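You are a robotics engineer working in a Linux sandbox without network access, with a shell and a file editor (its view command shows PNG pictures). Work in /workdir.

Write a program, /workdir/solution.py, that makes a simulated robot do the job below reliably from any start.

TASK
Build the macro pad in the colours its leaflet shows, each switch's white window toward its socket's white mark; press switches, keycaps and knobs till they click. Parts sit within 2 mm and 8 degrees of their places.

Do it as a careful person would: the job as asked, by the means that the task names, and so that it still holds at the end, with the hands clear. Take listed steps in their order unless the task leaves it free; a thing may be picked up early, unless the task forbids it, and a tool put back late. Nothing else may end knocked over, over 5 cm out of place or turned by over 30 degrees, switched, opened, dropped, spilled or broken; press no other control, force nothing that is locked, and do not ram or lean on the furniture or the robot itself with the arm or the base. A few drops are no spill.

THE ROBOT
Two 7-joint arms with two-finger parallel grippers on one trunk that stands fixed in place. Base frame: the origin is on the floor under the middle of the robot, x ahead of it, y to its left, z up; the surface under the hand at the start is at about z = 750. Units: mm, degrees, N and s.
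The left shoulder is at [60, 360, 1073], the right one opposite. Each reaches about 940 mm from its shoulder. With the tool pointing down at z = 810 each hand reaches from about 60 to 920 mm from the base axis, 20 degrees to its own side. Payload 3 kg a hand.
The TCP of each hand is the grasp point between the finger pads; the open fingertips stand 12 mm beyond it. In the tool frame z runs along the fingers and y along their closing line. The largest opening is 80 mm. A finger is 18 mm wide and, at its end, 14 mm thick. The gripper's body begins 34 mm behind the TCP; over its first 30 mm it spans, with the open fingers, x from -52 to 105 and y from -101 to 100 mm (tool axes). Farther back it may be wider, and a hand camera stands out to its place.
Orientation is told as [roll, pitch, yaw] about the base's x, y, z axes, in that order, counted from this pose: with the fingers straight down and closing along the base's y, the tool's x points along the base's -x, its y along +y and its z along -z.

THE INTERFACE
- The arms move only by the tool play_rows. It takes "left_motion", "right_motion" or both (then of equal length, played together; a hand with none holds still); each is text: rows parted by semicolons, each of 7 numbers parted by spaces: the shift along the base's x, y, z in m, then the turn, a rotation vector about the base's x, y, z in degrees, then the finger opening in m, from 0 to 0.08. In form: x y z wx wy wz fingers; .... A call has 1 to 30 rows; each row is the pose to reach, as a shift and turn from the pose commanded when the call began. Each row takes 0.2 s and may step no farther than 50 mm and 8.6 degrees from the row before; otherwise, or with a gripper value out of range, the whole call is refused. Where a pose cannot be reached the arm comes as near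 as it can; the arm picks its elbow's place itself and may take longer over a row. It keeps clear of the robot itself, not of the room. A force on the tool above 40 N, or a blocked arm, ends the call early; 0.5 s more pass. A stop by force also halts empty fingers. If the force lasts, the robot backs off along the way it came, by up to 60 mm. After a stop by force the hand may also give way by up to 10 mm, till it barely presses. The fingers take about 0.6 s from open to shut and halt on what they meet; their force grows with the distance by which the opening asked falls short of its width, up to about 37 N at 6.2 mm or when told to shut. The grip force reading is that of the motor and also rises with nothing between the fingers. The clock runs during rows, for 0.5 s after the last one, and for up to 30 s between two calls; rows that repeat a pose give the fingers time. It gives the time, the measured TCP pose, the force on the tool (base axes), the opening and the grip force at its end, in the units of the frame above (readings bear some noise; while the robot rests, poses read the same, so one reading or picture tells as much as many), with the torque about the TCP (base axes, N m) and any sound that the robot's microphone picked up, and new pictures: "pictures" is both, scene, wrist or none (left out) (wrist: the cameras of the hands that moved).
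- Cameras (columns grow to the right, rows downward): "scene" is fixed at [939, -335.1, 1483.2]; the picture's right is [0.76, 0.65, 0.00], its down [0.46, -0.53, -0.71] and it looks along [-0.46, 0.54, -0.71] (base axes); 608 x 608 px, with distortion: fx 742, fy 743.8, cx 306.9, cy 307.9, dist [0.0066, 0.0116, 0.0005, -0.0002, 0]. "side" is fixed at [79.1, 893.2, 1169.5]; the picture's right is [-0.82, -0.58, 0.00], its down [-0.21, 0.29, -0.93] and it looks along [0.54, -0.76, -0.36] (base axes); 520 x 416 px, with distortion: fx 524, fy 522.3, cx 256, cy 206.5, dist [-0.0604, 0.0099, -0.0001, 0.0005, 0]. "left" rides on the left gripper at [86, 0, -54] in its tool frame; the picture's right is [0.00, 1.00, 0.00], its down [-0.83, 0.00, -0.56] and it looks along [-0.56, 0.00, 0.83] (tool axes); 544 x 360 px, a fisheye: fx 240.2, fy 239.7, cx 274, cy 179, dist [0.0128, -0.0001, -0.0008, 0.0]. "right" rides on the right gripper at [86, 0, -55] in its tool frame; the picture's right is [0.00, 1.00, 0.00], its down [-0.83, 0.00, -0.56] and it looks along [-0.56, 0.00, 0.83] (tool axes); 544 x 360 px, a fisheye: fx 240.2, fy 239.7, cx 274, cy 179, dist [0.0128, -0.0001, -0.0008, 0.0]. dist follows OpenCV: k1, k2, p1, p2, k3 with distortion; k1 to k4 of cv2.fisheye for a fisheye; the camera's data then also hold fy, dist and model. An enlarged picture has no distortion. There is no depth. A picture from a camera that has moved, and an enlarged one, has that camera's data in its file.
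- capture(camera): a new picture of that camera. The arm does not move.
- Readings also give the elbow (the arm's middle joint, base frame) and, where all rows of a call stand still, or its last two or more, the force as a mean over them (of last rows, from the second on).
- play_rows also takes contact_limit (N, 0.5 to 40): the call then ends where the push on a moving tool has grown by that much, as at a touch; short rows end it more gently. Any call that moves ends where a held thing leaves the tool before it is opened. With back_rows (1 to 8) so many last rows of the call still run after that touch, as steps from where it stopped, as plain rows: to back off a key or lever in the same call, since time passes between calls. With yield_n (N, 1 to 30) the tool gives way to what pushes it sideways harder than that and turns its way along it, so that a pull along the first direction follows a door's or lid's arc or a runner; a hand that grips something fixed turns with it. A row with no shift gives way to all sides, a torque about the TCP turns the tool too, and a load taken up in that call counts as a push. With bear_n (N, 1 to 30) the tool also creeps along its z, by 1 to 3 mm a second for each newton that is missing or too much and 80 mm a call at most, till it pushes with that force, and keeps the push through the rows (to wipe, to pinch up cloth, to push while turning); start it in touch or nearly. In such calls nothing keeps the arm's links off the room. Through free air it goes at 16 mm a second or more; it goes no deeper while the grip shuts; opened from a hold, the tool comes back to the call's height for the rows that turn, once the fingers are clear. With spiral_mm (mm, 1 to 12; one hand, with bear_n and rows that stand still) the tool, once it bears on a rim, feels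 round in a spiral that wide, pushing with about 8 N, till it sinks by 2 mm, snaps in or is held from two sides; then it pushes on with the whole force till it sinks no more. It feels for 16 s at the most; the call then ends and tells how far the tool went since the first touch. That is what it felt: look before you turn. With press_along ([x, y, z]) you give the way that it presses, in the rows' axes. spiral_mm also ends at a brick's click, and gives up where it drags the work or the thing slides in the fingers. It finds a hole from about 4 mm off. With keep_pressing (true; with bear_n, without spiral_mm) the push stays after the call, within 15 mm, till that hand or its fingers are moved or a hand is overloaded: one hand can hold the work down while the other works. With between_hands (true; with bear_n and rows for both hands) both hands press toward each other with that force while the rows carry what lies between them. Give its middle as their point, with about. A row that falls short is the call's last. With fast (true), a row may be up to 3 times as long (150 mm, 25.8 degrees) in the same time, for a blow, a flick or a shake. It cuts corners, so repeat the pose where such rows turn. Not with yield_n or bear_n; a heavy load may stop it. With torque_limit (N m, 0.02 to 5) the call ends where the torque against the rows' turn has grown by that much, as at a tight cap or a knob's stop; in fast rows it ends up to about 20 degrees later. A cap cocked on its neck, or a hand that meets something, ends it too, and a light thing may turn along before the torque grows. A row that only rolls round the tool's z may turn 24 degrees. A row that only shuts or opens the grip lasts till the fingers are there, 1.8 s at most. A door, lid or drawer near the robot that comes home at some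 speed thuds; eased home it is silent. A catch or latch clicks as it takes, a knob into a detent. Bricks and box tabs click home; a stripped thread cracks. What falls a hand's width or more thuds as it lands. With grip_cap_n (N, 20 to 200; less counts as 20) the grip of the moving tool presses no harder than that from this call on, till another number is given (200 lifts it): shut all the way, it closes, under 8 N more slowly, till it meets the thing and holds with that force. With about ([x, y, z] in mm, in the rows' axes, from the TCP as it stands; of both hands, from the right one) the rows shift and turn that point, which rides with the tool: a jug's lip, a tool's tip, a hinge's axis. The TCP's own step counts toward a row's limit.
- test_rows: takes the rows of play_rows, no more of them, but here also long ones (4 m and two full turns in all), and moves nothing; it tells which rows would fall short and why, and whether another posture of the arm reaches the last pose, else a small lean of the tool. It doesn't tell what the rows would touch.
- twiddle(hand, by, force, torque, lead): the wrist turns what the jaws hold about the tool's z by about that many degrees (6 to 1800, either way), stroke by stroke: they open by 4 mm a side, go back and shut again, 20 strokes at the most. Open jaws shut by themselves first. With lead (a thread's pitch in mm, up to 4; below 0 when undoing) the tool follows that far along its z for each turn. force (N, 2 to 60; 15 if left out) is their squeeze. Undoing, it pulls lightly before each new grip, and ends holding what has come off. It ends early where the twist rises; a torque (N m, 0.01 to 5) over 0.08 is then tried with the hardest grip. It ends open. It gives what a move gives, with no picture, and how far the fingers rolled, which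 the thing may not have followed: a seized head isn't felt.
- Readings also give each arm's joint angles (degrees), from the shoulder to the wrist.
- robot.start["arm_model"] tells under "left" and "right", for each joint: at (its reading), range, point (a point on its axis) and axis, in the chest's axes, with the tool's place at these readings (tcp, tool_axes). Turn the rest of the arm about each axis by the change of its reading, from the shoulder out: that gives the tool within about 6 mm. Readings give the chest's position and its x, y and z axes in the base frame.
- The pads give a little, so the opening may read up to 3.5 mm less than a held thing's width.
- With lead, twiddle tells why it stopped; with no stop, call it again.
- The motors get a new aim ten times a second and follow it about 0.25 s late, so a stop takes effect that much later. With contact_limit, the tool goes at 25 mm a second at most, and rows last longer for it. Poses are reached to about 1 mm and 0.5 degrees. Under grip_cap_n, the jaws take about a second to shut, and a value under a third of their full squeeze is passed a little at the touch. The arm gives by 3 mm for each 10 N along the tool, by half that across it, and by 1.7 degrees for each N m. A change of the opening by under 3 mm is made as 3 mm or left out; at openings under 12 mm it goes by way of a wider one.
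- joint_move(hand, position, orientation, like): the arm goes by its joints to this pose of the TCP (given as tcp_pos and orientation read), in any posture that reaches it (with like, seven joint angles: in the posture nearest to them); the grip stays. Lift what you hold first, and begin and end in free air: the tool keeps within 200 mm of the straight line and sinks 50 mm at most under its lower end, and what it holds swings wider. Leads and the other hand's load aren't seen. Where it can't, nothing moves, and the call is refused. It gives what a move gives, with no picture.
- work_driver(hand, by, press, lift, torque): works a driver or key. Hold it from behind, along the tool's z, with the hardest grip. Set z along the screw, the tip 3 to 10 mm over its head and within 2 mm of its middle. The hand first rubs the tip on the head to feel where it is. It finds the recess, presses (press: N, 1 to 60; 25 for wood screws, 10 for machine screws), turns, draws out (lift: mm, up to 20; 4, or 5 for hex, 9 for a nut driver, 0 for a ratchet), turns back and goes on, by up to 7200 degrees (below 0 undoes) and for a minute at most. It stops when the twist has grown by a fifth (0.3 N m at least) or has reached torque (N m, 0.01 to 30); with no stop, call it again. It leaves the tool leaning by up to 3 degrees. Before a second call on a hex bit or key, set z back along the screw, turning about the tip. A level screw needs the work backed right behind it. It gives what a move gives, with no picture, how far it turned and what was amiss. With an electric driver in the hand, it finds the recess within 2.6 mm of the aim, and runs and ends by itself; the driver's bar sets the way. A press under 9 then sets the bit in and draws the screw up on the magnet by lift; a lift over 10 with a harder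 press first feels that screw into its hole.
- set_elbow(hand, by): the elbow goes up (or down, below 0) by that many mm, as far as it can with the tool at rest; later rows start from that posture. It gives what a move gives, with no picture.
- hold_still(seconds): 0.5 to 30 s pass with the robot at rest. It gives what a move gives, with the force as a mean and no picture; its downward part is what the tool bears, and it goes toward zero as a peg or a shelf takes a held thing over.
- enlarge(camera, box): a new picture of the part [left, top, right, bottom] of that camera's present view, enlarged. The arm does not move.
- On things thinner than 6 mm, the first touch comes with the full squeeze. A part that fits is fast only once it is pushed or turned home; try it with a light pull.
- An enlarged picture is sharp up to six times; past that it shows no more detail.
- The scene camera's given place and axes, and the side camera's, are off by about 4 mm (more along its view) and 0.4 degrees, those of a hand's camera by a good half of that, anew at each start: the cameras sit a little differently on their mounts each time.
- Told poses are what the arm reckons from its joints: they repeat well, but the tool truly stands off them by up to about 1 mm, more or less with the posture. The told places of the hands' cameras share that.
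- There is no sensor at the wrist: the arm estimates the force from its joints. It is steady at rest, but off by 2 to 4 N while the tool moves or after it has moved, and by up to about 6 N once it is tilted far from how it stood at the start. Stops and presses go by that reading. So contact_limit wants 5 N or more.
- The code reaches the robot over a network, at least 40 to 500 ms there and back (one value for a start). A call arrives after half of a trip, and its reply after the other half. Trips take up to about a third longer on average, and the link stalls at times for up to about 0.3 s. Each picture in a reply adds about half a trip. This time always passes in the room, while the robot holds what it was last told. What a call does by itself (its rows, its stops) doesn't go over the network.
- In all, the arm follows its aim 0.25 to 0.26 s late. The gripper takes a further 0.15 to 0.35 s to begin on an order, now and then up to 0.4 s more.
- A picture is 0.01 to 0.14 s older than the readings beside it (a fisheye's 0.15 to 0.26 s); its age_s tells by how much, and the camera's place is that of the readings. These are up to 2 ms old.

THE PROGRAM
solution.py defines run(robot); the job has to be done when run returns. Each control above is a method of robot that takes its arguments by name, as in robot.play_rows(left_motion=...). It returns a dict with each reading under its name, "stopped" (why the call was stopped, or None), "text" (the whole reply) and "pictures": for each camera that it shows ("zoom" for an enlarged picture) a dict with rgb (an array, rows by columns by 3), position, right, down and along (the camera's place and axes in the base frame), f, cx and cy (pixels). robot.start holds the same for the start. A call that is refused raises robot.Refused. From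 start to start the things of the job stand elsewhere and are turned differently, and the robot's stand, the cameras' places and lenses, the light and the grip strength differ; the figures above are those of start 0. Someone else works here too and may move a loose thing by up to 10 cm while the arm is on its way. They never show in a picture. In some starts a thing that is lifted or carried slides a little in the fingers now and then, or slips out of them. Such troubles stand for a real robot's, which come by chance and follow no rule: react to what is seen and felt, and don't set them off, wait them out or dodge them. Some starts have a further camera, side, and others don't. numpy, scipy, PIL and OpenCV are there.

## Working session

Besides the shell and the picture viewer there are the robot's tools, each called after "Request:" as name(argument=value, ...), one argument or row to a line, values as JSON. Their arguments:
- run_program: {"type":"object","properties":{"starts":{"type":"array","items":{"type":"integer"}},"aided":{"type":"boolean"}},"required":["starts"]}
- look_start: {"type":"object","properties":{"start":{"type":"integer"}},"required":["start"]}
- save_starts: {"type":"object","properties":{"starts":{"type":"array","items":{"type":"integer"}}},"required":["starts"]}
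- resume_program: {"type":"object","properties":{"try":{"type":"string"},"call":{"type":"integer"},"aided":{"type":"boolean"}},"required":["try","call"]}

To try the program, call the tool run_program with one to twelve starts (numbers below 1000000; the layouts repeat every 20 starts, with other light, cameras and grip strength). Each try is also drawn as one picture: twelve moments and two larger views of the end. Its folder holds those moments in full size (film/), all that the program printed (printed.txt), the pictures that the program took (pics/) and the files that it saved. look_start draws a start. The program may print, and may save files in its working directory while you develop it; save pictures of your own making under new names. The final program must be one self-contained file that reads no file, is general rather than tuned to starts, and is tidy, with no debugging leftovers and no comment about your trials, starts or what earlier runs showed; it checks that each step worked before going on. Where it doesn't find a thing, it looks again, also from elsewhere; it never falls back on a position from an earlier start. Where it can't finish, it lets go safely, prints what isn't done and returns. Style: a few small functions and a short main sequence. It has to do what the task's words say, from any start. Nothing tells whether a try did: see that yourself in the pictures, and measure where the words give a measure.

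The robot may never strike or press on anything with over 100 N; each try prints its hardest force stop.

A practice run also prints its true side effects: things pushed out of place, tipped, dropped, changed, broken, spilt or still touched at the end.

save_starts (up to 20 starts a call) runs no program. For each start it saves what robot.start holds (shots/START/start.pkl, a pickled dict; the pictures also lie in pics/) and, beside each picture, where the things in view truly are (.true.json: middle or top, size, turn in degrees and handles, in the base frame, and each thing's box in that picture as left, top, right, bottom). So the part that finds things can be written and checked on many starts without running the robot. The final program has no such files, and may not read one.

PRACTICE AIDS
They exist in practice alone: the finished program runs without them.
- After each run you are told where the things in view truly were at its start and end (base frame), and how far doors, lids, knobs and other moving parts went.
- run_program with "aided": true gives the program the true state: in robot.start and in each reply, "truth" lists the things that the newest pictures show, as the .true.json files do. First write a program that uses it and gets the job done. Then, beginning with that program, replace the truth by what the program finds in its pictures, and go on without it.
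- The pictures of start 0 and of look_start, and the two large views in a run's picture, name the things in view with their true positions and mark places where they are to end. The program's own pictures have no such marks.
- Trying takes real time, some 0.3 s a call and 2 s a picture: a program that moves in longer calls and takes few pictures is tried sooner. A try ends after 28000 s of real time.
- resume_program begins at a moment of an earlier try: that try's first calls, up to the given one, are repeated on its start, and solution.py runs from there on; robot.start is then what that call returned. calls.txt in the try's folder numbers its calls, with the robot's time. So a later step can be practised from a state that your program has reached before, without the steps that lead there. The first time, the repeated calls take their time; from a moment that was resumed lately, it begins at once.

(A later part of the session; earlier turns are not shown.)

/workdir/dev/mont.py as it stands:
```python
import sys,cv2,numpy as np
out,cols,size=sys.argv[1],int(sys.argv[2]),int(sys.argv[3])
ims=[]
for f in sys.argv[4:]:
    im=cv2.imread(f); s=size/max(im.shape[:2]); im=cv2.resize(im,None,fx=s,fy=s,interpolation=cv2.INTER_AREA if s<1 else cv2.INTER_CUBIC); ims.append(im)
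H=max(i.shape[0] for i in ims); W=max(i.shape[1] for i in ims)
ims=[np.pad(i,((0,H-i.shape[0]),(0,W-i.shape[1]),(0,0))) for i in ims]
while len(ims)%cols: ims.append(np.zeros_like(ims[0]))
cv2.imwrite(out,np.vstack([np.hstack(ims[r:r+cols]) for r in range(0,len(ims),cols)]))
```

Request:
run_program(
  starts=[102,112,113,115,116,117,118,119,106,114,109,100],
)

```text
start 102: the program ran to its end; ended at 805 s after 501 calls; force stops 0; side effects: none; picture: runs/022_start102/film.png
truly, at the start (base frame, mm): macro pad case middle [612.0, 36.0, 767.0], turned -1.0 degrees; red key switch middle [671.0, 380.0, 788.0], turned -90.0 degrees; white keycap middle [623.0, -132.0, 779.0], turned -90.0 degrees; red key switch middle [619.0, 330.0, 788.0], turned -90.0 degrees; yellow keycap middle [675.0, -181.0, 779.0], turned -90.0 degrees; red key switch middle [671.0, 280.0, 788.0], turned -90.0 degrees; orange keycap middle [623.0, -230.0, 779.0], turned -90.0 degrees; red key switch middle [619.0, 230.0, 788.0], turned -90.0 degrees; pink keycap middle [675.0, -83.0, 779.0], turned -90.0 degrees; blue key switch middle [619.0, 380.0, 788.0], turned -90.0 degrees; green keycap middle [675.0, -230.0, 779.0], turned -90.0 degrees; blue key switch middle [671.0, 330.0, 788.0], turned -90.0 degrees; teal keycap middle [623.0, -83.0, 779.0], turned -90.0 degrees; blue key switch middle [619.0, 280.0, 788.0], turned -90.0 degrees; purple keycap middle [675.0, -132.0, 779.0], turned -90.0 degrees; blue key switch middle [671.0, 230.0, 788.0], turned -90.0 degrees
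truly, at the end (base frame, mm): macro pad case middle [611.0, 35.0, 767.0], turned -1.0 degrees; red key switch middle [605.0, 53.0, 774.0], turned -1.0 degrees; white keycap middle [551.0, 54.0, 784.0], turned -91.0 degrees; red key switch middle [578.0, 53.0, 774.0], turned -1.0 degrees; yellow keycap middle [578.0, 53.0, 784.0], turned -90.0 degrees; red key switch middle [632.0, 53.0, 774.0], turned -1.0 degrees; orange keycap middle [605.0, 53.0, 784.0], turned 179.0 degrees; red key switch middle [551.0, 54.0, 774.0], turned -1.0 degrees; pink keycap middle [632.0, 53.0, 784.0], turned 179.0 degrees; blue key switch middle [578.0, 17.0, 774.0], turned -1.0 degrees; green keycap middle [551.0, 18.0, 784.0], turned 179.0 degrees; blue key switch middle [551.0, 18.0, 774.0], turned -1.0 degrees; teal keycap middle [578.0, 17.0, 784.0], turned 179.0 degrees; blue key switch middle [605.0, 17.0, 774.0], turned -1.0 degrees; purple keycap middle [605.0, 17.0, 784.0], turned -91.0 degrees; blue key switch middle [632.0, 17.0, 774.0], turned -1.0 degrees
The macro pad is built.

start 112: the program ran to its end; ended at 781 s after 502 calls; force stops 1, the hardest at 40 N; side effects: none; picture: runs/022_start112/film.png
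truly, at the start (base frame, mm): macro pad case middle [548.0, 160.0, 767.0], turned -42.0 degrees; red key switch middle [624.0, 513.0, 788.0], turned -89.0 degrees; white keycap middle [569.0, -36.0, 779.0], turned -90.0 degrees; red key switch middle [573.0, 462.0, 788.0], turned -89.0 degrees; yellow keycap middle [621.0, -85.0, 779.0], turned -90.0 degrees; red key switch middle [626.0, 413.0, 788.0], turned -89.0 degrees; orange keycap middle [569.0, -134.0, 779.0], turned -90.0 degrees; red key switch middle [575.0, 362.0, 788.0], turned -89.0 degrees; pink keycap middle [621.0, 13.0, 779.0], turned -90.0 degrees; blue key switch middle [572.0, 512.0, 788.0], turned -89.0 degrees; green keycap middle [621.0, -134.0, 779.0], turned -90.0 degrees; blue key switch middle [625.0, 463.0, 788.0], turned -89.0 degrees; teal keycap middle [569.0, 13.0, 779.0], turned -90.0 degrees; blue key switch middle [574.0, 412.0, 788.0], turned -89.0 degrees; purple keycap middle [621.0, -36.0, 779.0], turned -90.0 degrees; blue key switch middle [627.0, 363.0, 788.0], turned -89.0 degrees
truly, at the end (base frame, mm): macro pad case middle [476.0, 214.0, 767.0], turned -44.0 degrees; red key switch middle [484.0, 231.0, 774.0], turned -44.0 degrees; white keycap middle [445.0, 269.0, 784.0], turned -135.0 degrees; red key switch middle [465.0, 250.0, 774.0], turned -44.0 degrees; yellow keycap middle [465.0, 250.0, 784.0], turned -135.0 degrees; red key switch middle [445.0, 269.0, 774.0], turned -44.0 degrees; orange keycap middle [484.0, 231.0, 784.0], turned -45.0 degrees; red key switch middle [504.0, 213.0, 774.0], turned -44.0 degrees; pink keycap middle [504.0, 213.0, 784.0], turned -134.0 degrees; blue key switch middle [440.0, 224.0, 774.0], turned -44.0 degrees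; green keycap middle [420.0, 243.0, 784.0], turned -44.0 degrees; blue key switch middle [420.0, 243.0, 774.0], turned -45.0 degrees; teal keycap middle [440.0, 224.0, 784.0], turned -44.0 degrees; blue key switch middle [478.0, 187.0, 774.0], turned -44.0 degrees; purple keycap middle [459.0, 206.0, 784.0], turned -134.0 degrees; blue key switch middle [459.0, 206.0, 774.0], turned -44.0 degrees
The macro pad is built.

start 113: the program ran to its end; ended at 742 s after 483 calls; force stops 0; side effects: none; picture: runs/022_start113/film.png
truly, at the start (base frame, mm): macro pad case middle [586.0, 37.0, 767.0], turned -19.0 degrees; red key switch middle [677.0, 380.0, 788.0], turned -91.0 degrees; white keycap middle [619.0, -136.0, 779.0], turned -90.0 degrees; red key switch middle [624.0, 331.0, 788.0], turned -91.0 degrees; yellow keycap middle [671.0, -185.0, 779.0], turned -90.0 degrees; red key switch middle [675.0, 280.0, 788.0], turned -91.0 degrees; orange keycap middle [619.0, -234.0, 779.0], turned -90.0 degrees; red key switch middle [623.0, 231.0, 788.0], turned -91.0 degrees; pink keycap middle [671.0, -87.0, 779.0], turned -90.0 degrees; blue key switch middle [625.0, 381.0, 788.0], turned -91.0 degrees; green keycap middle [671.0, -234.0, 779.0], turned -90.0 degrees; blue key switch middle [676.0, 330.0, 788.0], turned -91.0 degrees; teal keycap middle [619.0, -87.0, 779.0], turned -90.0 degrees; blue key switch middle [623.0, 281.0, 788.0], turned -91.0 degrees; purple keycap middle [671.0, -136.0, 779.0], turned -90.0 degrees; blue key switch middle [675.0, 230.0, 788.0], turned -91.0 degrees
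truly, at the end (base frame, mm): macro pad case middle [585.0, 37.0, 767.0], turned -19.0 degrees; red key switch middle [585.0, 56.0, 774.0], turned -19.0 degrees; white keycap middle [534.0, 74.0, 784.0], turned 71.0 degrees; red key switch middle [560.0, 65.0, 774.0], turned -19.0 degrees; yellow keycap middle [560.0, 65.0, 784.0], turned 71.0 degrees; red key switch middle [611.0, 47.0, 774.0], turned -18.0 degrees; orange keycap middle [585.0, 56.0, 784.0], turned -20.0 degrees; red key switch middle [534.0, 74.0, 774.0], turned -19.0 degrees; pink keycap middle [611.0, 47.0, 784.0], turned 70.0 degrees; blue key switch middle [548.0, 31.0, 774.0], turned -19.0 degrees; green keycap middle [523.0, 40.0, 784.0], turned -19.0 degrees; blue key switch middle [599.0, 13.0, 774.0], turned -19.0 degrees; teal keycap middle [548.0, 31.0, 784.0], turned -19.0 degrees; blue key switch middle [523.0, 40.0, 774.0], turned -19.0 degrees; purple keycap middle [574.0, 22.0, 784.0], turned 70.0 degrees; blue key switch middle [574.0, 22.0, 774.0], turned -19.0 degrees
The macro pad is built.

start 115: the program ran to its end; ended at 821 s after 477 calls; force stops 0; side effects: none; picture: runs/022_start115/film.png
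truly, at the start (base frame, mm): macro pad case middle [513.0, 130.0, 767.0], turned 140.0 degrees; red key switch middle [571.0, 430.0, 788.0], turned -90.0 degrees; white keycap middle [522.0, -96.0, 779.0], turned -90.0 degrees; red key switch middle [519.0, 380.0, 788.0], turned -90.0 degrees; yellow keycap middle [574.0, -145.0, 779.0], turned -90.0 degrees; red key switch middle [571.0, 330.0, 788.0], turned -90.0 degrees; orange keycap middle [523.0, -194.0, 779.0], turned -90.0 degrees; red key switch middle [519.0, 280.0, 788.0], turned -90.0 degrees; pink keycap middle [574.0, -47.0, 779.0], turned -90.0 degrees; blue key switch middle [519.0, 430.0, 788.0], turned -90.0 degrees; green keycap middle [575.0, -194.0, 779.0], turned -90.0 degrees; blue key switch middle [571.0, 380.0, 788.0], turned -90.0 degrees; teal keycap middle [522.0, -47.0, 779.0], turned -90.0 degrees; blue key switch middle [519.0, 330.0, 788.0], turned -90.0 degrees; purple keycap middle [574.0, -96.0, 779.0], turned -90.0 degrees; blue key switch middle [571.0, 280.0, 788.0], turned -90.0 degrees
truly, at the end (base frame, mm): macro pad case middle [513.0, 130.0, 767.0], turned 140.0 degrees; red key switch middle [486.0, 130.0, 774.0], turned 140.0 degrees; white keycap middle [548.0, 78.0, 784.0], turned 50.0 degrees; red key switch middle [548.0, 78.0, 774.0], turned 140.0 degrees; yellow keycap middle [527.0, 95.0, 784.0], turned 50.0 degrees; red key switch middle [527.0, 95.0, 774.0], turned 140.0 degrees; orange keycap middle [506.0, 112.0, 784.0], turned -40.0 degrees; red key switch middle [506.0, 112.0, 774.0], turned 140.0 degrees; pink keycap middle [486.0, 130.0, 784.0], turned 50.0 degrees; blue key switch middle [571.0, 105.0, 774.0], turned 140.0 degrees; green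 keycap middle [571.0, 105.0, 784.0], turned -40.0 degrees; blue key switch middle [550.0, 123.0, 774.0], turned 140.0 degrees; teal keycap middle [550.0, 123.0, 784.0], turned -40.0 degrees; blue key switch middle [530.0, 140.0, 774.0], turned 140.0 degrees; purple keycap middle [530.0, 140.0, 784.0], turned -130.0 degrees; blue key switch middle [509.0, 157.0, 774.0], turned 140.0 degrees
The macro pad is built.

start 116: the program ran to its end; ended at 757 s after 496 calls; force stops 0; side effects: none; picture: runs/022_start116/film.png
truly, at the start (base frame, mm): macro pad case middle [466.0, 1.0, 767.0], turned 75.0 degrees; red key switch middle [573.0, 325.0, 788.0], turned -88.0 degrees; white keycap middle [519.0, -186.0, 779.0], turned -90.0 degrees; red key switch middle [522.0, 273.0, 788.0], turned -88.0 degrees; yellow keycap middle [571.0, -235.0, 779.0], turned -90.0 degrees; red key switch middle [576.0, 225.0, 788.0], turned -88.0 degrees; orange keycap middle [519.0, -284.0, 779.0], turned -90.0 degrees; red key switch middle [526.0, 173.0, 788.0], turned -88.0 degrees; pink keycap middle [571.0, -137.0, 779.0], turned -90.0 degrees; blue key switch middle [521.0, 323.0, 788.0], turned -88.0 degrees; green keycap middle [571.0, -284.0, 779.0], turned -90.0 degrees; blue key switch middle [574.0, 275.0, 788.0], turned -88.0 degrees; teal keycap middle [519.0, -137.0, 779.0], turned -90.0 degrees; blue key switch middle [524.0, 223.0, 788.0], turned -88.0 degrees; purple keycap middle [571.0, -186.0, 779.0], turned -90.0 degrees; blue key switch middle [578.0, 175.0, 788.0], turned -88.0 degrees
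truly, at the end (base frame, mm): macro pad case middle [467.0, 1.0, 767.0], turned 75.0 degrees; red key switch middle [441.0, -26.0, 774.0], turned 75.0 degrees; white keycap middle [434.0, -52.0, 784.0], turned -14.0 degrees; red key switch middle [434.0, -52.0, 774.0], turned 76.0 degrees; yellow keycap middle [441.0, -26.0, 784.0], turned -14.0 degrees; red key switch middle [448.0, 0.0, 774.0], turned 74.0 degrees; orange keycap middle [448.0, 0.0, 784.0], turned -105.0 degrees; red key switch middle [455.0, 26.0, 774.0], turned 75.0 degrees; pink keycap middle [455.0, 26.0, 784.0], turned -15.0 degrees; blue key switch middle [469.0, -61.0, 774.0], turned 75.0 degrees; green keycap middle [469.0, -61.0, 784.0], turned -105.0 degrees; blue key switch middle [489.0, 17.0, 774.0], turned 75.0 degrees; teal keycap middle [476.0, -35.0, 784.0], turned -104.0 degrees; blue key switch middle [483.0, -9.0, 774.0], turned 75.0 degrees; purple keycap middle [483.0, -9.0, 784.0], turned -15.0 degrees; blue key switch middle [476.0, -35.0, 774.0], turned 75.0 degrees
The macro pad is built.

start 117: the program ran to its end; ended at 796 s after 483 calls; force stops 0; side effects: none; picture: runs/022_start117/film.png
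truly, at the start (base frame, mm): macro pad case middle [488.0, 122.0, 767.0], turned -38.0 degrees; red key switch middle [571.0, 430.0, 788.0], turned -90.0 degrees; white keycap middle [519.0, -86.0, 779.0], turned -90.0 degrees; red key switch middle [519.0, 380.0, 788.0], turned -90.0 degrees; yellow keycap middle [571.0, -135.0, 779.0], turned -90.0 degrees; red key switch middle [571.0, 330.0, 788.0], turned -90.0 degrees; orange keycap middle [519.0, -184.0, 779.0], turned -90.0 degrees; red key switch middle [519.0, 280.0, 788.0], turned -90.0 degrees; pink keycap middle [571.0, -37.0, 779.0], turned -90.0 degrees; blue key switch middle [519.0, 430.0, 788.0], turned -90.0 degrees; green keycap middle [571.0, -184.0, 779.0], turned -90.0 degrees; blue key switch middle [571.0, 380.0, 788.0], turned -90.0 degrees; teal keycap middle [519.0, -37.0, 779.0], turned -90.0 degrees; blue key switch middle [519.0, 330.0, 788.0], turned -90.0 degrees; purple keycap middle [571.0, -86.0, 779.0], turned -90.0 degrees; blue key switch middle [571.0, 280.0, 788.0], turned -90.0 degrees
truly, at the end (base frame, mm): macro pad case middle [488.0, 122.0, 767.0], turned -39.0 degrees; red key switch middle [473.0, 156.0, 774.0], turned -39.0 degrees; white keycap middle [452.0, 173.0, 784.0], turned -129.0 degrees; red key switch middle [452.0, 173.0, 774.0], turned -39.0 degrees; yellow keycap middle [473.0, 156.0, 784.0], turned -39.0 degrees; red key switch middle [494.0, 140.0, 774.0], turned -39.0 degrees; orange keycap middle [494.0, 140.0, 784.0], turned -39.0 degrees; red key switch middle [515.0, 123.0, 774.0], turned -39.0 degrees; pink keycap middle [515.0, 123.0, 784.0], turned -39.0 degrees; blue key switch middle [493.0, 95.0, 774.0], turned -39.0 degrees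; green keycap middle [430.0, 145.0, 784.0], turned -38.0 degrees; blue key switch middle [472.0, 111.0, 774.0], turned -39.0 degrees; teal keycap middle [451.0, 128.0, 784.0], turned -39.0 degrees; blue key switch middle [451.0, 128.0, 774.0], turned -39.0 degrees; purple keycap middle [472.0, 111.0, 784.0], turned -39.0 degrees; blue key switch middle [430.0, 145.0, 774.0], turned -38.0 degrees
The macro pad is built.

start 118: the program ran to its end; ended at 965 s after 573 calls; force stops 0; side effects: none; picture: runs/022_start118/film.png
truly, at the start (base frame, mm): macro pad case middle [509.0, 0.0, 767.0], turned -147.0 degrees; red key switch middle [573.0, 341.0, 788.0], turned -89.0 degrees; white keycap middle [519.0, -186.0, 779.0], turned -90.0 degrees; red key switch middle [522.0, 291.0, 788.0], turned -89.0 degrees; yellow keycap middle [571.0, -235.0, 779.0], turned -90.0 degrees; red key switch middle [574.0, 241.0, 788.0], turned -89.0 degrees; orange keycap middle [519.0, -284.0, 779.0], turned -90.0 degrees; red key switch middle [523.0, 191.0, 788.0], turned -89.0 degrees; pink keycap middle [571.0, -137.0, 779.0], turned -90.0 degrees; blue key switch middle [521.0, 341.0, 788.0], turned -89.0 degrees; green keycap middle [571.0, -284.0, 779.0], turned -90.0 degrees; blue key switch middle [574.0, 291.0, 788.0], turned -89.0 degrees; teal keycap middle [519.0, -137.0, 779.0], turned -90.0 degrees; blue key switch middle [522.0, 241.0, 788.0], turned -89.0 degrees; purple keycap middle [571.0, -186.0, 779.0], turned -90.0 degrees; blue key switch middle [575.0, 191.0, 788.0], turned -89.0 degrees
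truly, at the end (base frame, mm): macro pad case middle [508.0, -1.0, 767.0], turned -147.0 degrees; red key switch middle [501.0, -28.0, 774.0], turned -147.0 degrees; white keycap middle [568.0, 17.0, 784.0], turned -57.0 degrees; red key switch middle [568.0, 17.0, 774.0], turned -146.0 degrees; yellow keycap middle [546.0, 2.0, 784.0], turned -57.0 degrees; red key switch middle [546.0, 2.0, 774.0], turned -147.0 degrees; orange keycap middle [523.0, -13.0, 784.0], turned -147.0 degrees; red key switch middle [523.0, -13.0, 774.0], turned -147.0 degrees; pink keycap middle [501.0, -28.0, 784.0], turned -147.0 degrees; blue key switch middle [548.0, 47.0, 774.0], turned -146.0 degrees; green keycap middle [548.0, 47.0, 784.0], turned -147.0 degrees; blue key switch middle [526.0, 32.0, 774.0], turned -147.0 degrees; teal keycap middle [526.0, 32.0, 784.0], turned -148.0 degrees; blue key switch middle [503.0, 17.0, 774.0], turned -147.0 degrees; purple keycap middle [503.0, 17.0, 784.0], turned -57.0 degrees; blue key switch middle [481.0, 2.0, 774.0], turned -147.0 degrees
The macro pad is built.

start 119: the program ran to its end; ended at 842 s after 487 calls; force stops 0; side effects: none; picture: runs/022_start119/film.png
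truly, at the start (base frame, mm): macro pad case middle [478.0, 166.0, 767.0], turned 125.0 degrees; red key switch middle [574.0, 490.0, 788.0], turned -89.0 degrees; white keycap middle [519.0, -36.0, 779.0], turned -90.0 degrees; red key switch middle [523.0, 439.0, 788.0], turned -89.0 degrees; yellow keycap middle [571.0, -85.0, 779.0], turned -90.0 degrees; red key switch middle [575.0, 390.0, 788.0], turned -89.0 degrees; orange keycap middle [519.0, -134.0, 779.0], turned -90.0 degrees; red key switch middle [524.0, 339.0, 788.0], turned -89.0 degrees; pink keycap middle [571.0, 13.0, 779.0], turned -90.0 degrees; blue key switch middle [522.0, 489.0, 788.0], turned -89.0 degrees; green keycap middle [571.0, -134.0, 779.0], turned -90.0 degrees; blue key switch middle [575.0, 440.0, 788.0], turned -89.0 degrees; teal keycap middle [519.0, 13.0, 779.0], turned -90.0 degrees; blue key switch middle [523.0, 389.0, 788.0], turned -89.0 degrees; purple keycap middle [571.0, -36.0, 779.0], turned -90.0 degrees; blue key switch middle [576.0, 340.0, 788.0], turned -89.0 degrees
truly, at the end (base frame, mm): macro pad case middle [477.0, 166.0, 767.0], turned 125.0 degrees; red key switch middle [482.0, 129.0, 774.0], turned 125.0 degrees; white keycap middle [497.0, 107.0, 784.0], turned -145.0 degrees; red key switch middle [497.0, 107.0, 774.0], turned 125.0 degrees; yellow keycap middle [482.0, 129.0, 784.0], turned -54.0 degrees; red key switch middle [466.0, 151.0, 774.0], turned 125.0 degrees; orange keycap middle [466.0, 151.0, 784.0], turned -53.0 degrees; red key switch middle [450.0, 173.0, 774.0], turned 125.0 degrees; pink keycap middle [450.0, 173.0, 784.0], turned -55.0 degrees; blue key switch middle [511.0, 150.0, 774.0], turned 125.0 degrees;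 green keycap middle [527.0, 128.0, 784.0], turned -54.0 degrees; blue key switch middle [527.0, 128.0, 774.0], turned 125.0 degrees; teal keycap middle [511.0, 150.0, 784.0], turned -145.0 degrees; blue key switch middle [480.0, 194.0, 774.0], turned 125.0 degrees; purple keycap middle [495.0, 172.0, 784.0], turned -145.0 degrees; blue key switch middle [495.0, 172.0, 774.0], turned 125.0 degrees
The macro pad is built.

start 106: the program ran to its end; ended at 767 s after 496 calls; force stops 0; side effects: none; picture: runs/022_start106/film.png
truly, at the start (base frame, mm): macro pad case middle [531.0, 139.0, 767.0], turned 163.0 degrees; red key switch middle [621.0, 430.0, 788.0], turned -90.0 degrees; white keycap middle [569.0, -86.0, 779.0], turned -90.0 degrees; red key switch middle [569.0, 380.0, 788.0], turned -90.0 degrees; yellow keycap middle [621.0, -135.0, 779.0], turned -90.0 degrees; red key switch middle [621.0, 330.0, 788.0], turned -90.0 degrees; orange keycap middle [569.0, -184.0, 779.0], turned -90.0 degrees; red key switch middle [569.0, 280.0, 788.0], turned -90.0 degrees; pink keycap middle [621.0, -37.0, 779.0], turned -90.0 degrees; blue key switch middle [569.0, 430.0, 788.0], turned -90.0 degrees; green keycap middle [621.0, -184.0, 779.0], turned -90.0 degrees; blue key switch middle [621.0, 380.0, 788.0], turned -90.0 degrees; teal keycap middle [569.0, -37.0, 779.0], turned -90.0 degrees; blue key switch middle [569.0, 330.0, 788.0], turned -90.0 degrees; purple keycap middle [621.0, -86.0, 779.0], turned -90.0 degrees; blue key switch middle [621.0, 280.0, 788.0], turned -90.0 degrees
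truly, at the end (base frame, mm): macro pad case middle [530.0, 139.0, 767.0], turned 164.0 degrees; red key switch middle [583.0, 105.0, 774.0], turned 164.0 degrees; white keycap middle [583.0, 105.0, 784.0], turned -106.0 degrees; red key switch middle [557.0, 112.0, 774.0], turned 164.0 degrees; yellow keycap middle [557.0, 112.0, 784.0], turned 74.0 degrees; red key switch middle [531.0, 120.0, 774.0], turned 164.0 degrees; orange keycap middle [531.0, 120.0, 784.0], turned -16.0 degrees; red key switch middle [505.0, 127.0, 774.0], turned 164.0 degrees; pink keycap middle [505.0, 127.0, 784.0], turned 74.0 degrees; blue key switch middle [515.0, 162.0, 774.0], turned 164.0 degrees; green keycap middle [593.0, 139.0, 784.0], turned -16.0 degrees; blue key switch middle [541.0, 154.0, 774.0], turned 164.0 degrees; teal keycap middle [567.0, 147.0, 784.0], turned -16.0 degrees; blue key switch middle [567.0, 147.0, 774.0], turned 164.0 degrees; purple keycap middle [541.0, 154.0, 784.0], turned 74.0 degrees; blue key switch middle [593.0, 139.0, 774.0], turned 164.0 degrees
The macro pad is built.

start 114: the program ran to its end; ended at 743 s after 469 calls; force stops 0; side effects: none; picture: runs/022_start114/film.png
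truly, at the start (base frame, mm): macro pad case middle [551.0, 32.0, 767.0], turned -103.0 degrees; red key switch middle [571.0, 330.0, 788.0], turned -90.0 degrees; white keycap middle [519.0, -186.0, 779.0], turned -90.0 degrees; red key switch middle [519.0, 280.0, 788.0], turned -90.0 degrees; yellow keycap middle [571.0, -235.0, 779.0], turned -90.0 degrees; red key switch middle [571.0, 230.0, 788.0], turned -90.0 degrees; orange keycap middle [519.0, -284.0, 779.0], turned -90.0 degrees; red key switch middle [519.0, 180.0, 788.0], turned -90.0 degrees; pink keycap middle [571.0, -137.0, 779.0], turned -90.0 degrees; blue key switch middle [519.0, 330.0, 788.0], turned -90.0 degrees; green keycap middle [571.0, -284.0, 779.0], turned -90.0 degrees; blue key switch middle [571.0, 280.0, 788.0], turned -90.0 degrees; teal keycap middle [519.0, -137.0, 779.0], turned -90.0 degrees; blue key switch middle [519.0, 230.0, 788.0], turned -90.0 degrees; purple keycap middle [571.0, -186.0, 779.0], turned -90.0 degrees; blue key switch middle [571.0, 180.0, 788.0], turned -90.0 degrees
truly, at the end (base frame, mm): macro pad case middle [527.0, 34.0, 767.0], turned -100.0 degrees; red key switch middle [550.0, 64.0, 774.0], turned -100.0 degrees; white keycap middle [555.0, 90.0, 784.0], turned -10.0 degrees; red key switch middle [555.0, 90.0, 774.0], turned -100.0 degrees; yellow keycap middle [550.0, 64.0, 784.0], turned -10.0 degrees; red key switch middle [546.0, 37.0, 774.0], turned -100.0 degrees; orange keycap middle [546.0, 37.0, 784.0], turned -100.0 degrees; red key switch middle [541.0, 10.0, 774.0], turned -100.0 degrees; pink keycap middle [541.0, 10.0, 784.0], turned -100.0 degrees; blue key switch middle [515.0, 70.0, 774.0], turned -100.0 degrees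; green keycap middle [520.0, 97.0, 784.0], turned -100.0 degrees; blue key switch middle [520.0, 97.0, 774.0], turned -101.0 degrees; teal keycap middle [515.0, 70.0, 784.0], turned -100.0 degrees; blue key switch middle [505.0, 17.0, 774.0], turned -100.0 degrees; purple keycap middle [510.0, 43.0, 784.0], turned -10.0 degrees; blue key switch middle [510.0, 43.0, 774.0], turned -100.0 degrees
The macro pad is built.

start 109: the program ran to its end; ended at 787 s after 521 calls; force stops 0; side effects: none; picture: runs/022_start109/film.png
truly, at the start (base frame, mm): macro pad case middle [537.0, 79.0, 767.0], turned 86.0 degrees; red key switch middle [621.0, 380.0, 788.0], turned -90.0 degrees; white keycap middle [569.0, -136.0, 779.0], turned -90.0 degrees; red key switch middle [569.0, 330.0, 788.0], turned -90.0 degrees; yellow keycap middle [621.0, -185.0, 779.0], turned -90.0 degrees; red key switch middle [621.0, 280.0, 788.0], turned -90.0 degrees; orange keycap middle [569.0, -234.0, 779.0], turned -90.0 degrees; red key switch middle [569.0, 230.0, 788.0], turned -90.0 degrees; pink keycap middle [621.0, -87.0, 779.0], turned -90.0 degrees; blue key switch middle [569.0, 380.0, 788.0], turned -90.0 degrees; green keycap middle [621.0, -234.0, 779.0], turned -90.0 degrees; blue key switch middle [621.0, 330.0, 788.0], turned -90.0 degrees; teal keycap middle [569.0, -87.0, 779.0], turned -90.0 degrees; blue key switch middle [569.0, 280.0, 788.0], turned -90.0 degrees; purple keycap middle [621.0, -136.0, 779.0], turned -90.0 degrees; blue key switch middle [621.0, 230.0, 788.0], turned -90.0 degrees
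truly, at the end (base frame, mm): macro pad case middle [538.0, 80.0, 767.0], turned 86.0 degrees; red key switch middle [520.0, 75.0, 774.0], turned 86.0 degrees; white keycap middle [516.0, 21.0, 784.0], turned -3.0 degrees; red key switch middle [518.0, 48.0, 774.0], turned 86.0 degrees; yellow keycap middle [518.0, 48.0, 784.0], turned -4.0 degrees; red key switch middle [516.0, 21.0, 774.0], turned 86.0 degrees; orange keycap middle [520.0, 75.0, 784.0], turned -94.0 degrees; red key switch middle [522.0, 102.0, 774.0], turned 86.0 degrees; pink keycap middle [522.0, 102.0, 784.0], turned -4.0 degrees; blue key switch middle [554.0, 46.0, 774.0], turned 86.0 degrees; green keycap middle [552.0, 19.0, 784.0], turned -3.0 degrees; blue key switch middle [552.0, 19.0, 774.0], turned 86.0 degrees; teal keycap middle [554.0, 46.0, 784.0], turned -94.0 degrees; blue key switch middle [558.0, 100.0, 774.0], turned 86.0 degrees; purple keycap middle [556.0, 73.0, 784.0], turned -4.0 degrees; blue key switch middle [556.0, 73.0, 774.0], turned 86.0 degrees
The macro pad is built.

start 100: the program ran to its end; ended at 740 s after 512 calls; force stops 0; side effects: none; picture: runs/022_start100/film.png
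truly, at the start (base frame, mm): macro pad case middle [561.0, 205.0, 767.0], turned -82.0 degrees; red key switch middle [621.0, 530.0, 788.0], turned -90.0 degrees; white keycap middle [569.0, 14.0, 779.0], turned -90.0 degrees; red key switch middle [569.0, 480.0, 788.0], turned -90.0 degrees; yellow keycap middle [621.0, -35.0, 779.0], turned -90.0 degrees; red key switch middle [621.0, 430.0, 788.0], turned -90.0 degrees; orange keycap middle [569.0, -84.0, 779.0], turned -90.0 degrees; red key switch middle [569.0, 380.0, 788.0], turned -90.0 degrees; pink keycap middle [621.0, 63.0, 779.0], turned -90.0 degrees; blue key switch middle [569.0, 530.0, 788.0], turned -90.0 degrees; green keycap middle [621.0, -84.0, 779.0], turned -90.0 degrees; blue key switch middle [621.0, 480.0, 788.0], turned -90.0 degrees; teal keycap middle [569.0, 63.0, 779.0], turned -90.0 degrees; blue key switch middle [569.0, 430.0, 788.0], turned -90.0 degrees; purple keycap middle [621.0, 14.0, 779.0], turned -90.0 degrees; blue key switch middle [621.0, 380.0, 788.0], turned -90.0 degrees
truly, at the end (base frame, mm): macro pad case middle [562.0, 205.0, 767.0], turned -82.0 degrees; red key switch middle [579.0, 214.0, 774.0], turned -82.0 degrees; white keycap middle [571.0, 267.0, 784.0], turned -172.0 degrees; red key switch middle [575.0, 241.0, 774.0], turned -82.0 degrees; yellow keycap middle [575.0, 241.0, 784.0], turned -82.0 degrees; red key switch middle [571.0, 267.0, 774.0], turned -82.0 degrees; orange keycap middle [579.0, 214.0, 784.0], turned -82.0 degrees; red key switch middle [583.0, 187.0, 774.0], turned -82.0 degrees; pink keycap middle [583.0, 187.0, 784.0], turned -82.0 degrees; blue key switch middle [547.0, 182.0, 774.0], turned -82.0 degrees; green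 keycap middle [536.0, 262.0, 784.0], turned -81.0 degrees; blue key switch middle [543.0, 209.0, 774.0], turned -81.0 degrees; teal keycap middle [539.0, 235.0, 784.0], turned -82.0 degrees; blue key switch middle [539.0, 235.0, 774.0], turned -82.0 degrees; purple keycap middle [543.0, 209.0, 784.0], turned -171.0 degrees; blue key switch middle [536.0, 262.0, 774.0], turned -82.0 degrees
The macro pad is built.
```

```bash
cd /workdir && python dev/stats.py 022 420 | grep -v " q " ; python dev/mont.py dev/m.png 4 320 runs/022_start*/final.jpg
```

```text
022_start100 clicks 18 {22: 10, 14: 8} calls #512
     #81 touch redsw 2.3 (0.3 -0.2); #226 ['stopped in row 2 (left hand): the held thing left the tool; the commanded pose is now th; #227 DROP white keycap [570.50 266.90 829.00|r0.0 p0.1 y-82.0]; #227 AGAIN whiteke; #233 REFUSED False True False; #239 LYING [571.19 264.03 788.71|r31.7 p49.8 y36.7] 0.41 tilt 56.67; #241 REFUSED False True False; #247 LYING [583.08 231.50 766.37|r122.6 p63.8 y-100.1] 0.44 tilt 103.78; #24
022_start102 clicks 18 {27: 5, 30: 2, 14: 4, 22: 7} calls #501
     #214 touch bluesw 2.8 (0.7 0.1); #249 NOCLICK whiteke1.66; #270 touch yellowke 2.4 (0.3 0.2); #273 touch yellowke 2.4 (0.1 0.4); #413 fine blackke 0.56; #416 rough blackke 0.53
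022_start106 clicks 18 {27: 1, 14: 6, 22: 11} calls #496
     #143 touch bluesw 2.8 (0.4 0.7); #147 touch bluesw 2.5 (0.5 -0.5)
022_start109 clicks 18 {27: 2, 30: 1, 14: 6, 22: 9} calls #521
     #42 touch redsw 3.3 (0.2 0.2); #142 ['stopped in row 13 (left hand): the held thing left the tool; the commanded pose is now t; #142 DROP blue switch [553.30 19.10 826.40|r-0.2 p0.1 y-93.5]; #142 AGAIN bluesw; #376 fine tealke 0.61; #381 MISSED 0.00; #429 slide purpleke x0.1 z-2.0 p0.2 q0.88; #481 touch goldkn 7.5 (0.3 0.1)
022_start112 clicks 18 {27: 2, 22: 12, 14: 4} calls #502
     #128 touch redsw 3.1 (-0.1 -0.2); #132 touch redsw 4.3 (0.4 0.7); #265 ['heard: snap', 'stopped in row 2 (left hand): the force on the tool passed its limit at 4
022_start113 clicks 18 {27: 2, 22: 12, 14: 4} calls #483
     #212 touch bluesw 2.5 (0.4 0.3); #225 fine whiteke 0.62; #234 slide whiteke x0.0 z-2.6 p-0.3 q0.72; #237 touch whiteke -1.3 (-0.4 -0.6); #405 rough blackke 0.52
022_start114 clicks 18 {27: 4, 14: 5, 22: 9} calls #469
     #25 ROOM -14.68 20.06; #32 ROOM after 8.78
022_start115 clicks 18 {27: 2, 22: 10, 14: 6} calls #477
     #88 touch redsw 2.4 (-0.0 0.2); #287 slide orangeke x-0.0 z-1.5 p-0.1 q0.65; #363 slide tealke x-0.1 z-1.3 p-0.3 q0.67; #440 slide goldkn x-0.1 z-1.8 p-0.6 q0.88
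022_start116 clicks 18 {27: 1, 22: 9, 14: 8} calls #496
     #117 LYING [526.92 172.68 787.23|r-0.8 p0.3 y92.1] 0.68 tilt 0.83; #125 TURN [526.87 172.70 798.53|r0.0 p0.0 y2.1] 0.89; #343 slide pinkke x-0.1 z-1.5 p0.0 q0.76
022_start117 clicks 18 {22: 15, 14: 3} calls #483
     #125 rough bluesw 0.66; #195 touch bluesw 3.0 (0.2 -0.6); #410 rough blackke 0.61
022_start118 clicks 18 {27: 4, 14: 1, 22: 13} calls #573
     #136 touch bluesw 2.4 (0.1 0.1); #214 touch bluesw 2.4 (0.2 0.3); #366 slide tealke x-0.0 z-2.3 p0.2 q0.84; #412 slide blackke x0.0 z-2.7 p-0.1 q0.88; #428 fine goldkn 0.59; #462 ['stopped in row 5 (right hand): the held thing left the tool; the commanded pose is now t; #462 DROP silver knob [514.80 -188.20 828.10|r0.0 p0.1 y63.9]; #462 AGAIN silverkn; #469 rough silverkn 0.48; #475 LYING [541.34 75.86 772.91|r-178.4
022_start119 clicks 18 {27: 2, 22: 12, 14: 4} calls #487
     #235 slide whiteke x0.0 z-2.5 p-0.0 q0.72; #277 fine orangeke 0.67; #440 touch goldkn 9.1 (-0.3 -0.3); #444 touch goldkn 9.3 (-0.2 0.4); #447 touch goldkn 8.8 (-0.1 -0.1)
fine z keycap 96 [772.71 773.01 773.98 774.46 775.01]
fine z knob 23 [773.12 773.66 774.21 774.8  774.83]
fine z switch 97 [758.3  786.01 786.73 787.52 787.97]
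pressz keycap 96 [-1.01 -0.12  0.48  1.14  1.49]
pressz knob 24 [-1.43 -1.13 -0.34  0.14  0.38]
pressz switch 96 [-0.75 -0.62  0.08  0.74  1.09]
touch keycap 97 [-1.52 -0.43  1.38  2.07  2.37]
touch knob 28 [0.07 0.3  1.29 8.99 9.3 ]
touch switch 103 [-0.11  0.71  1.43  2.73  4.34]
```

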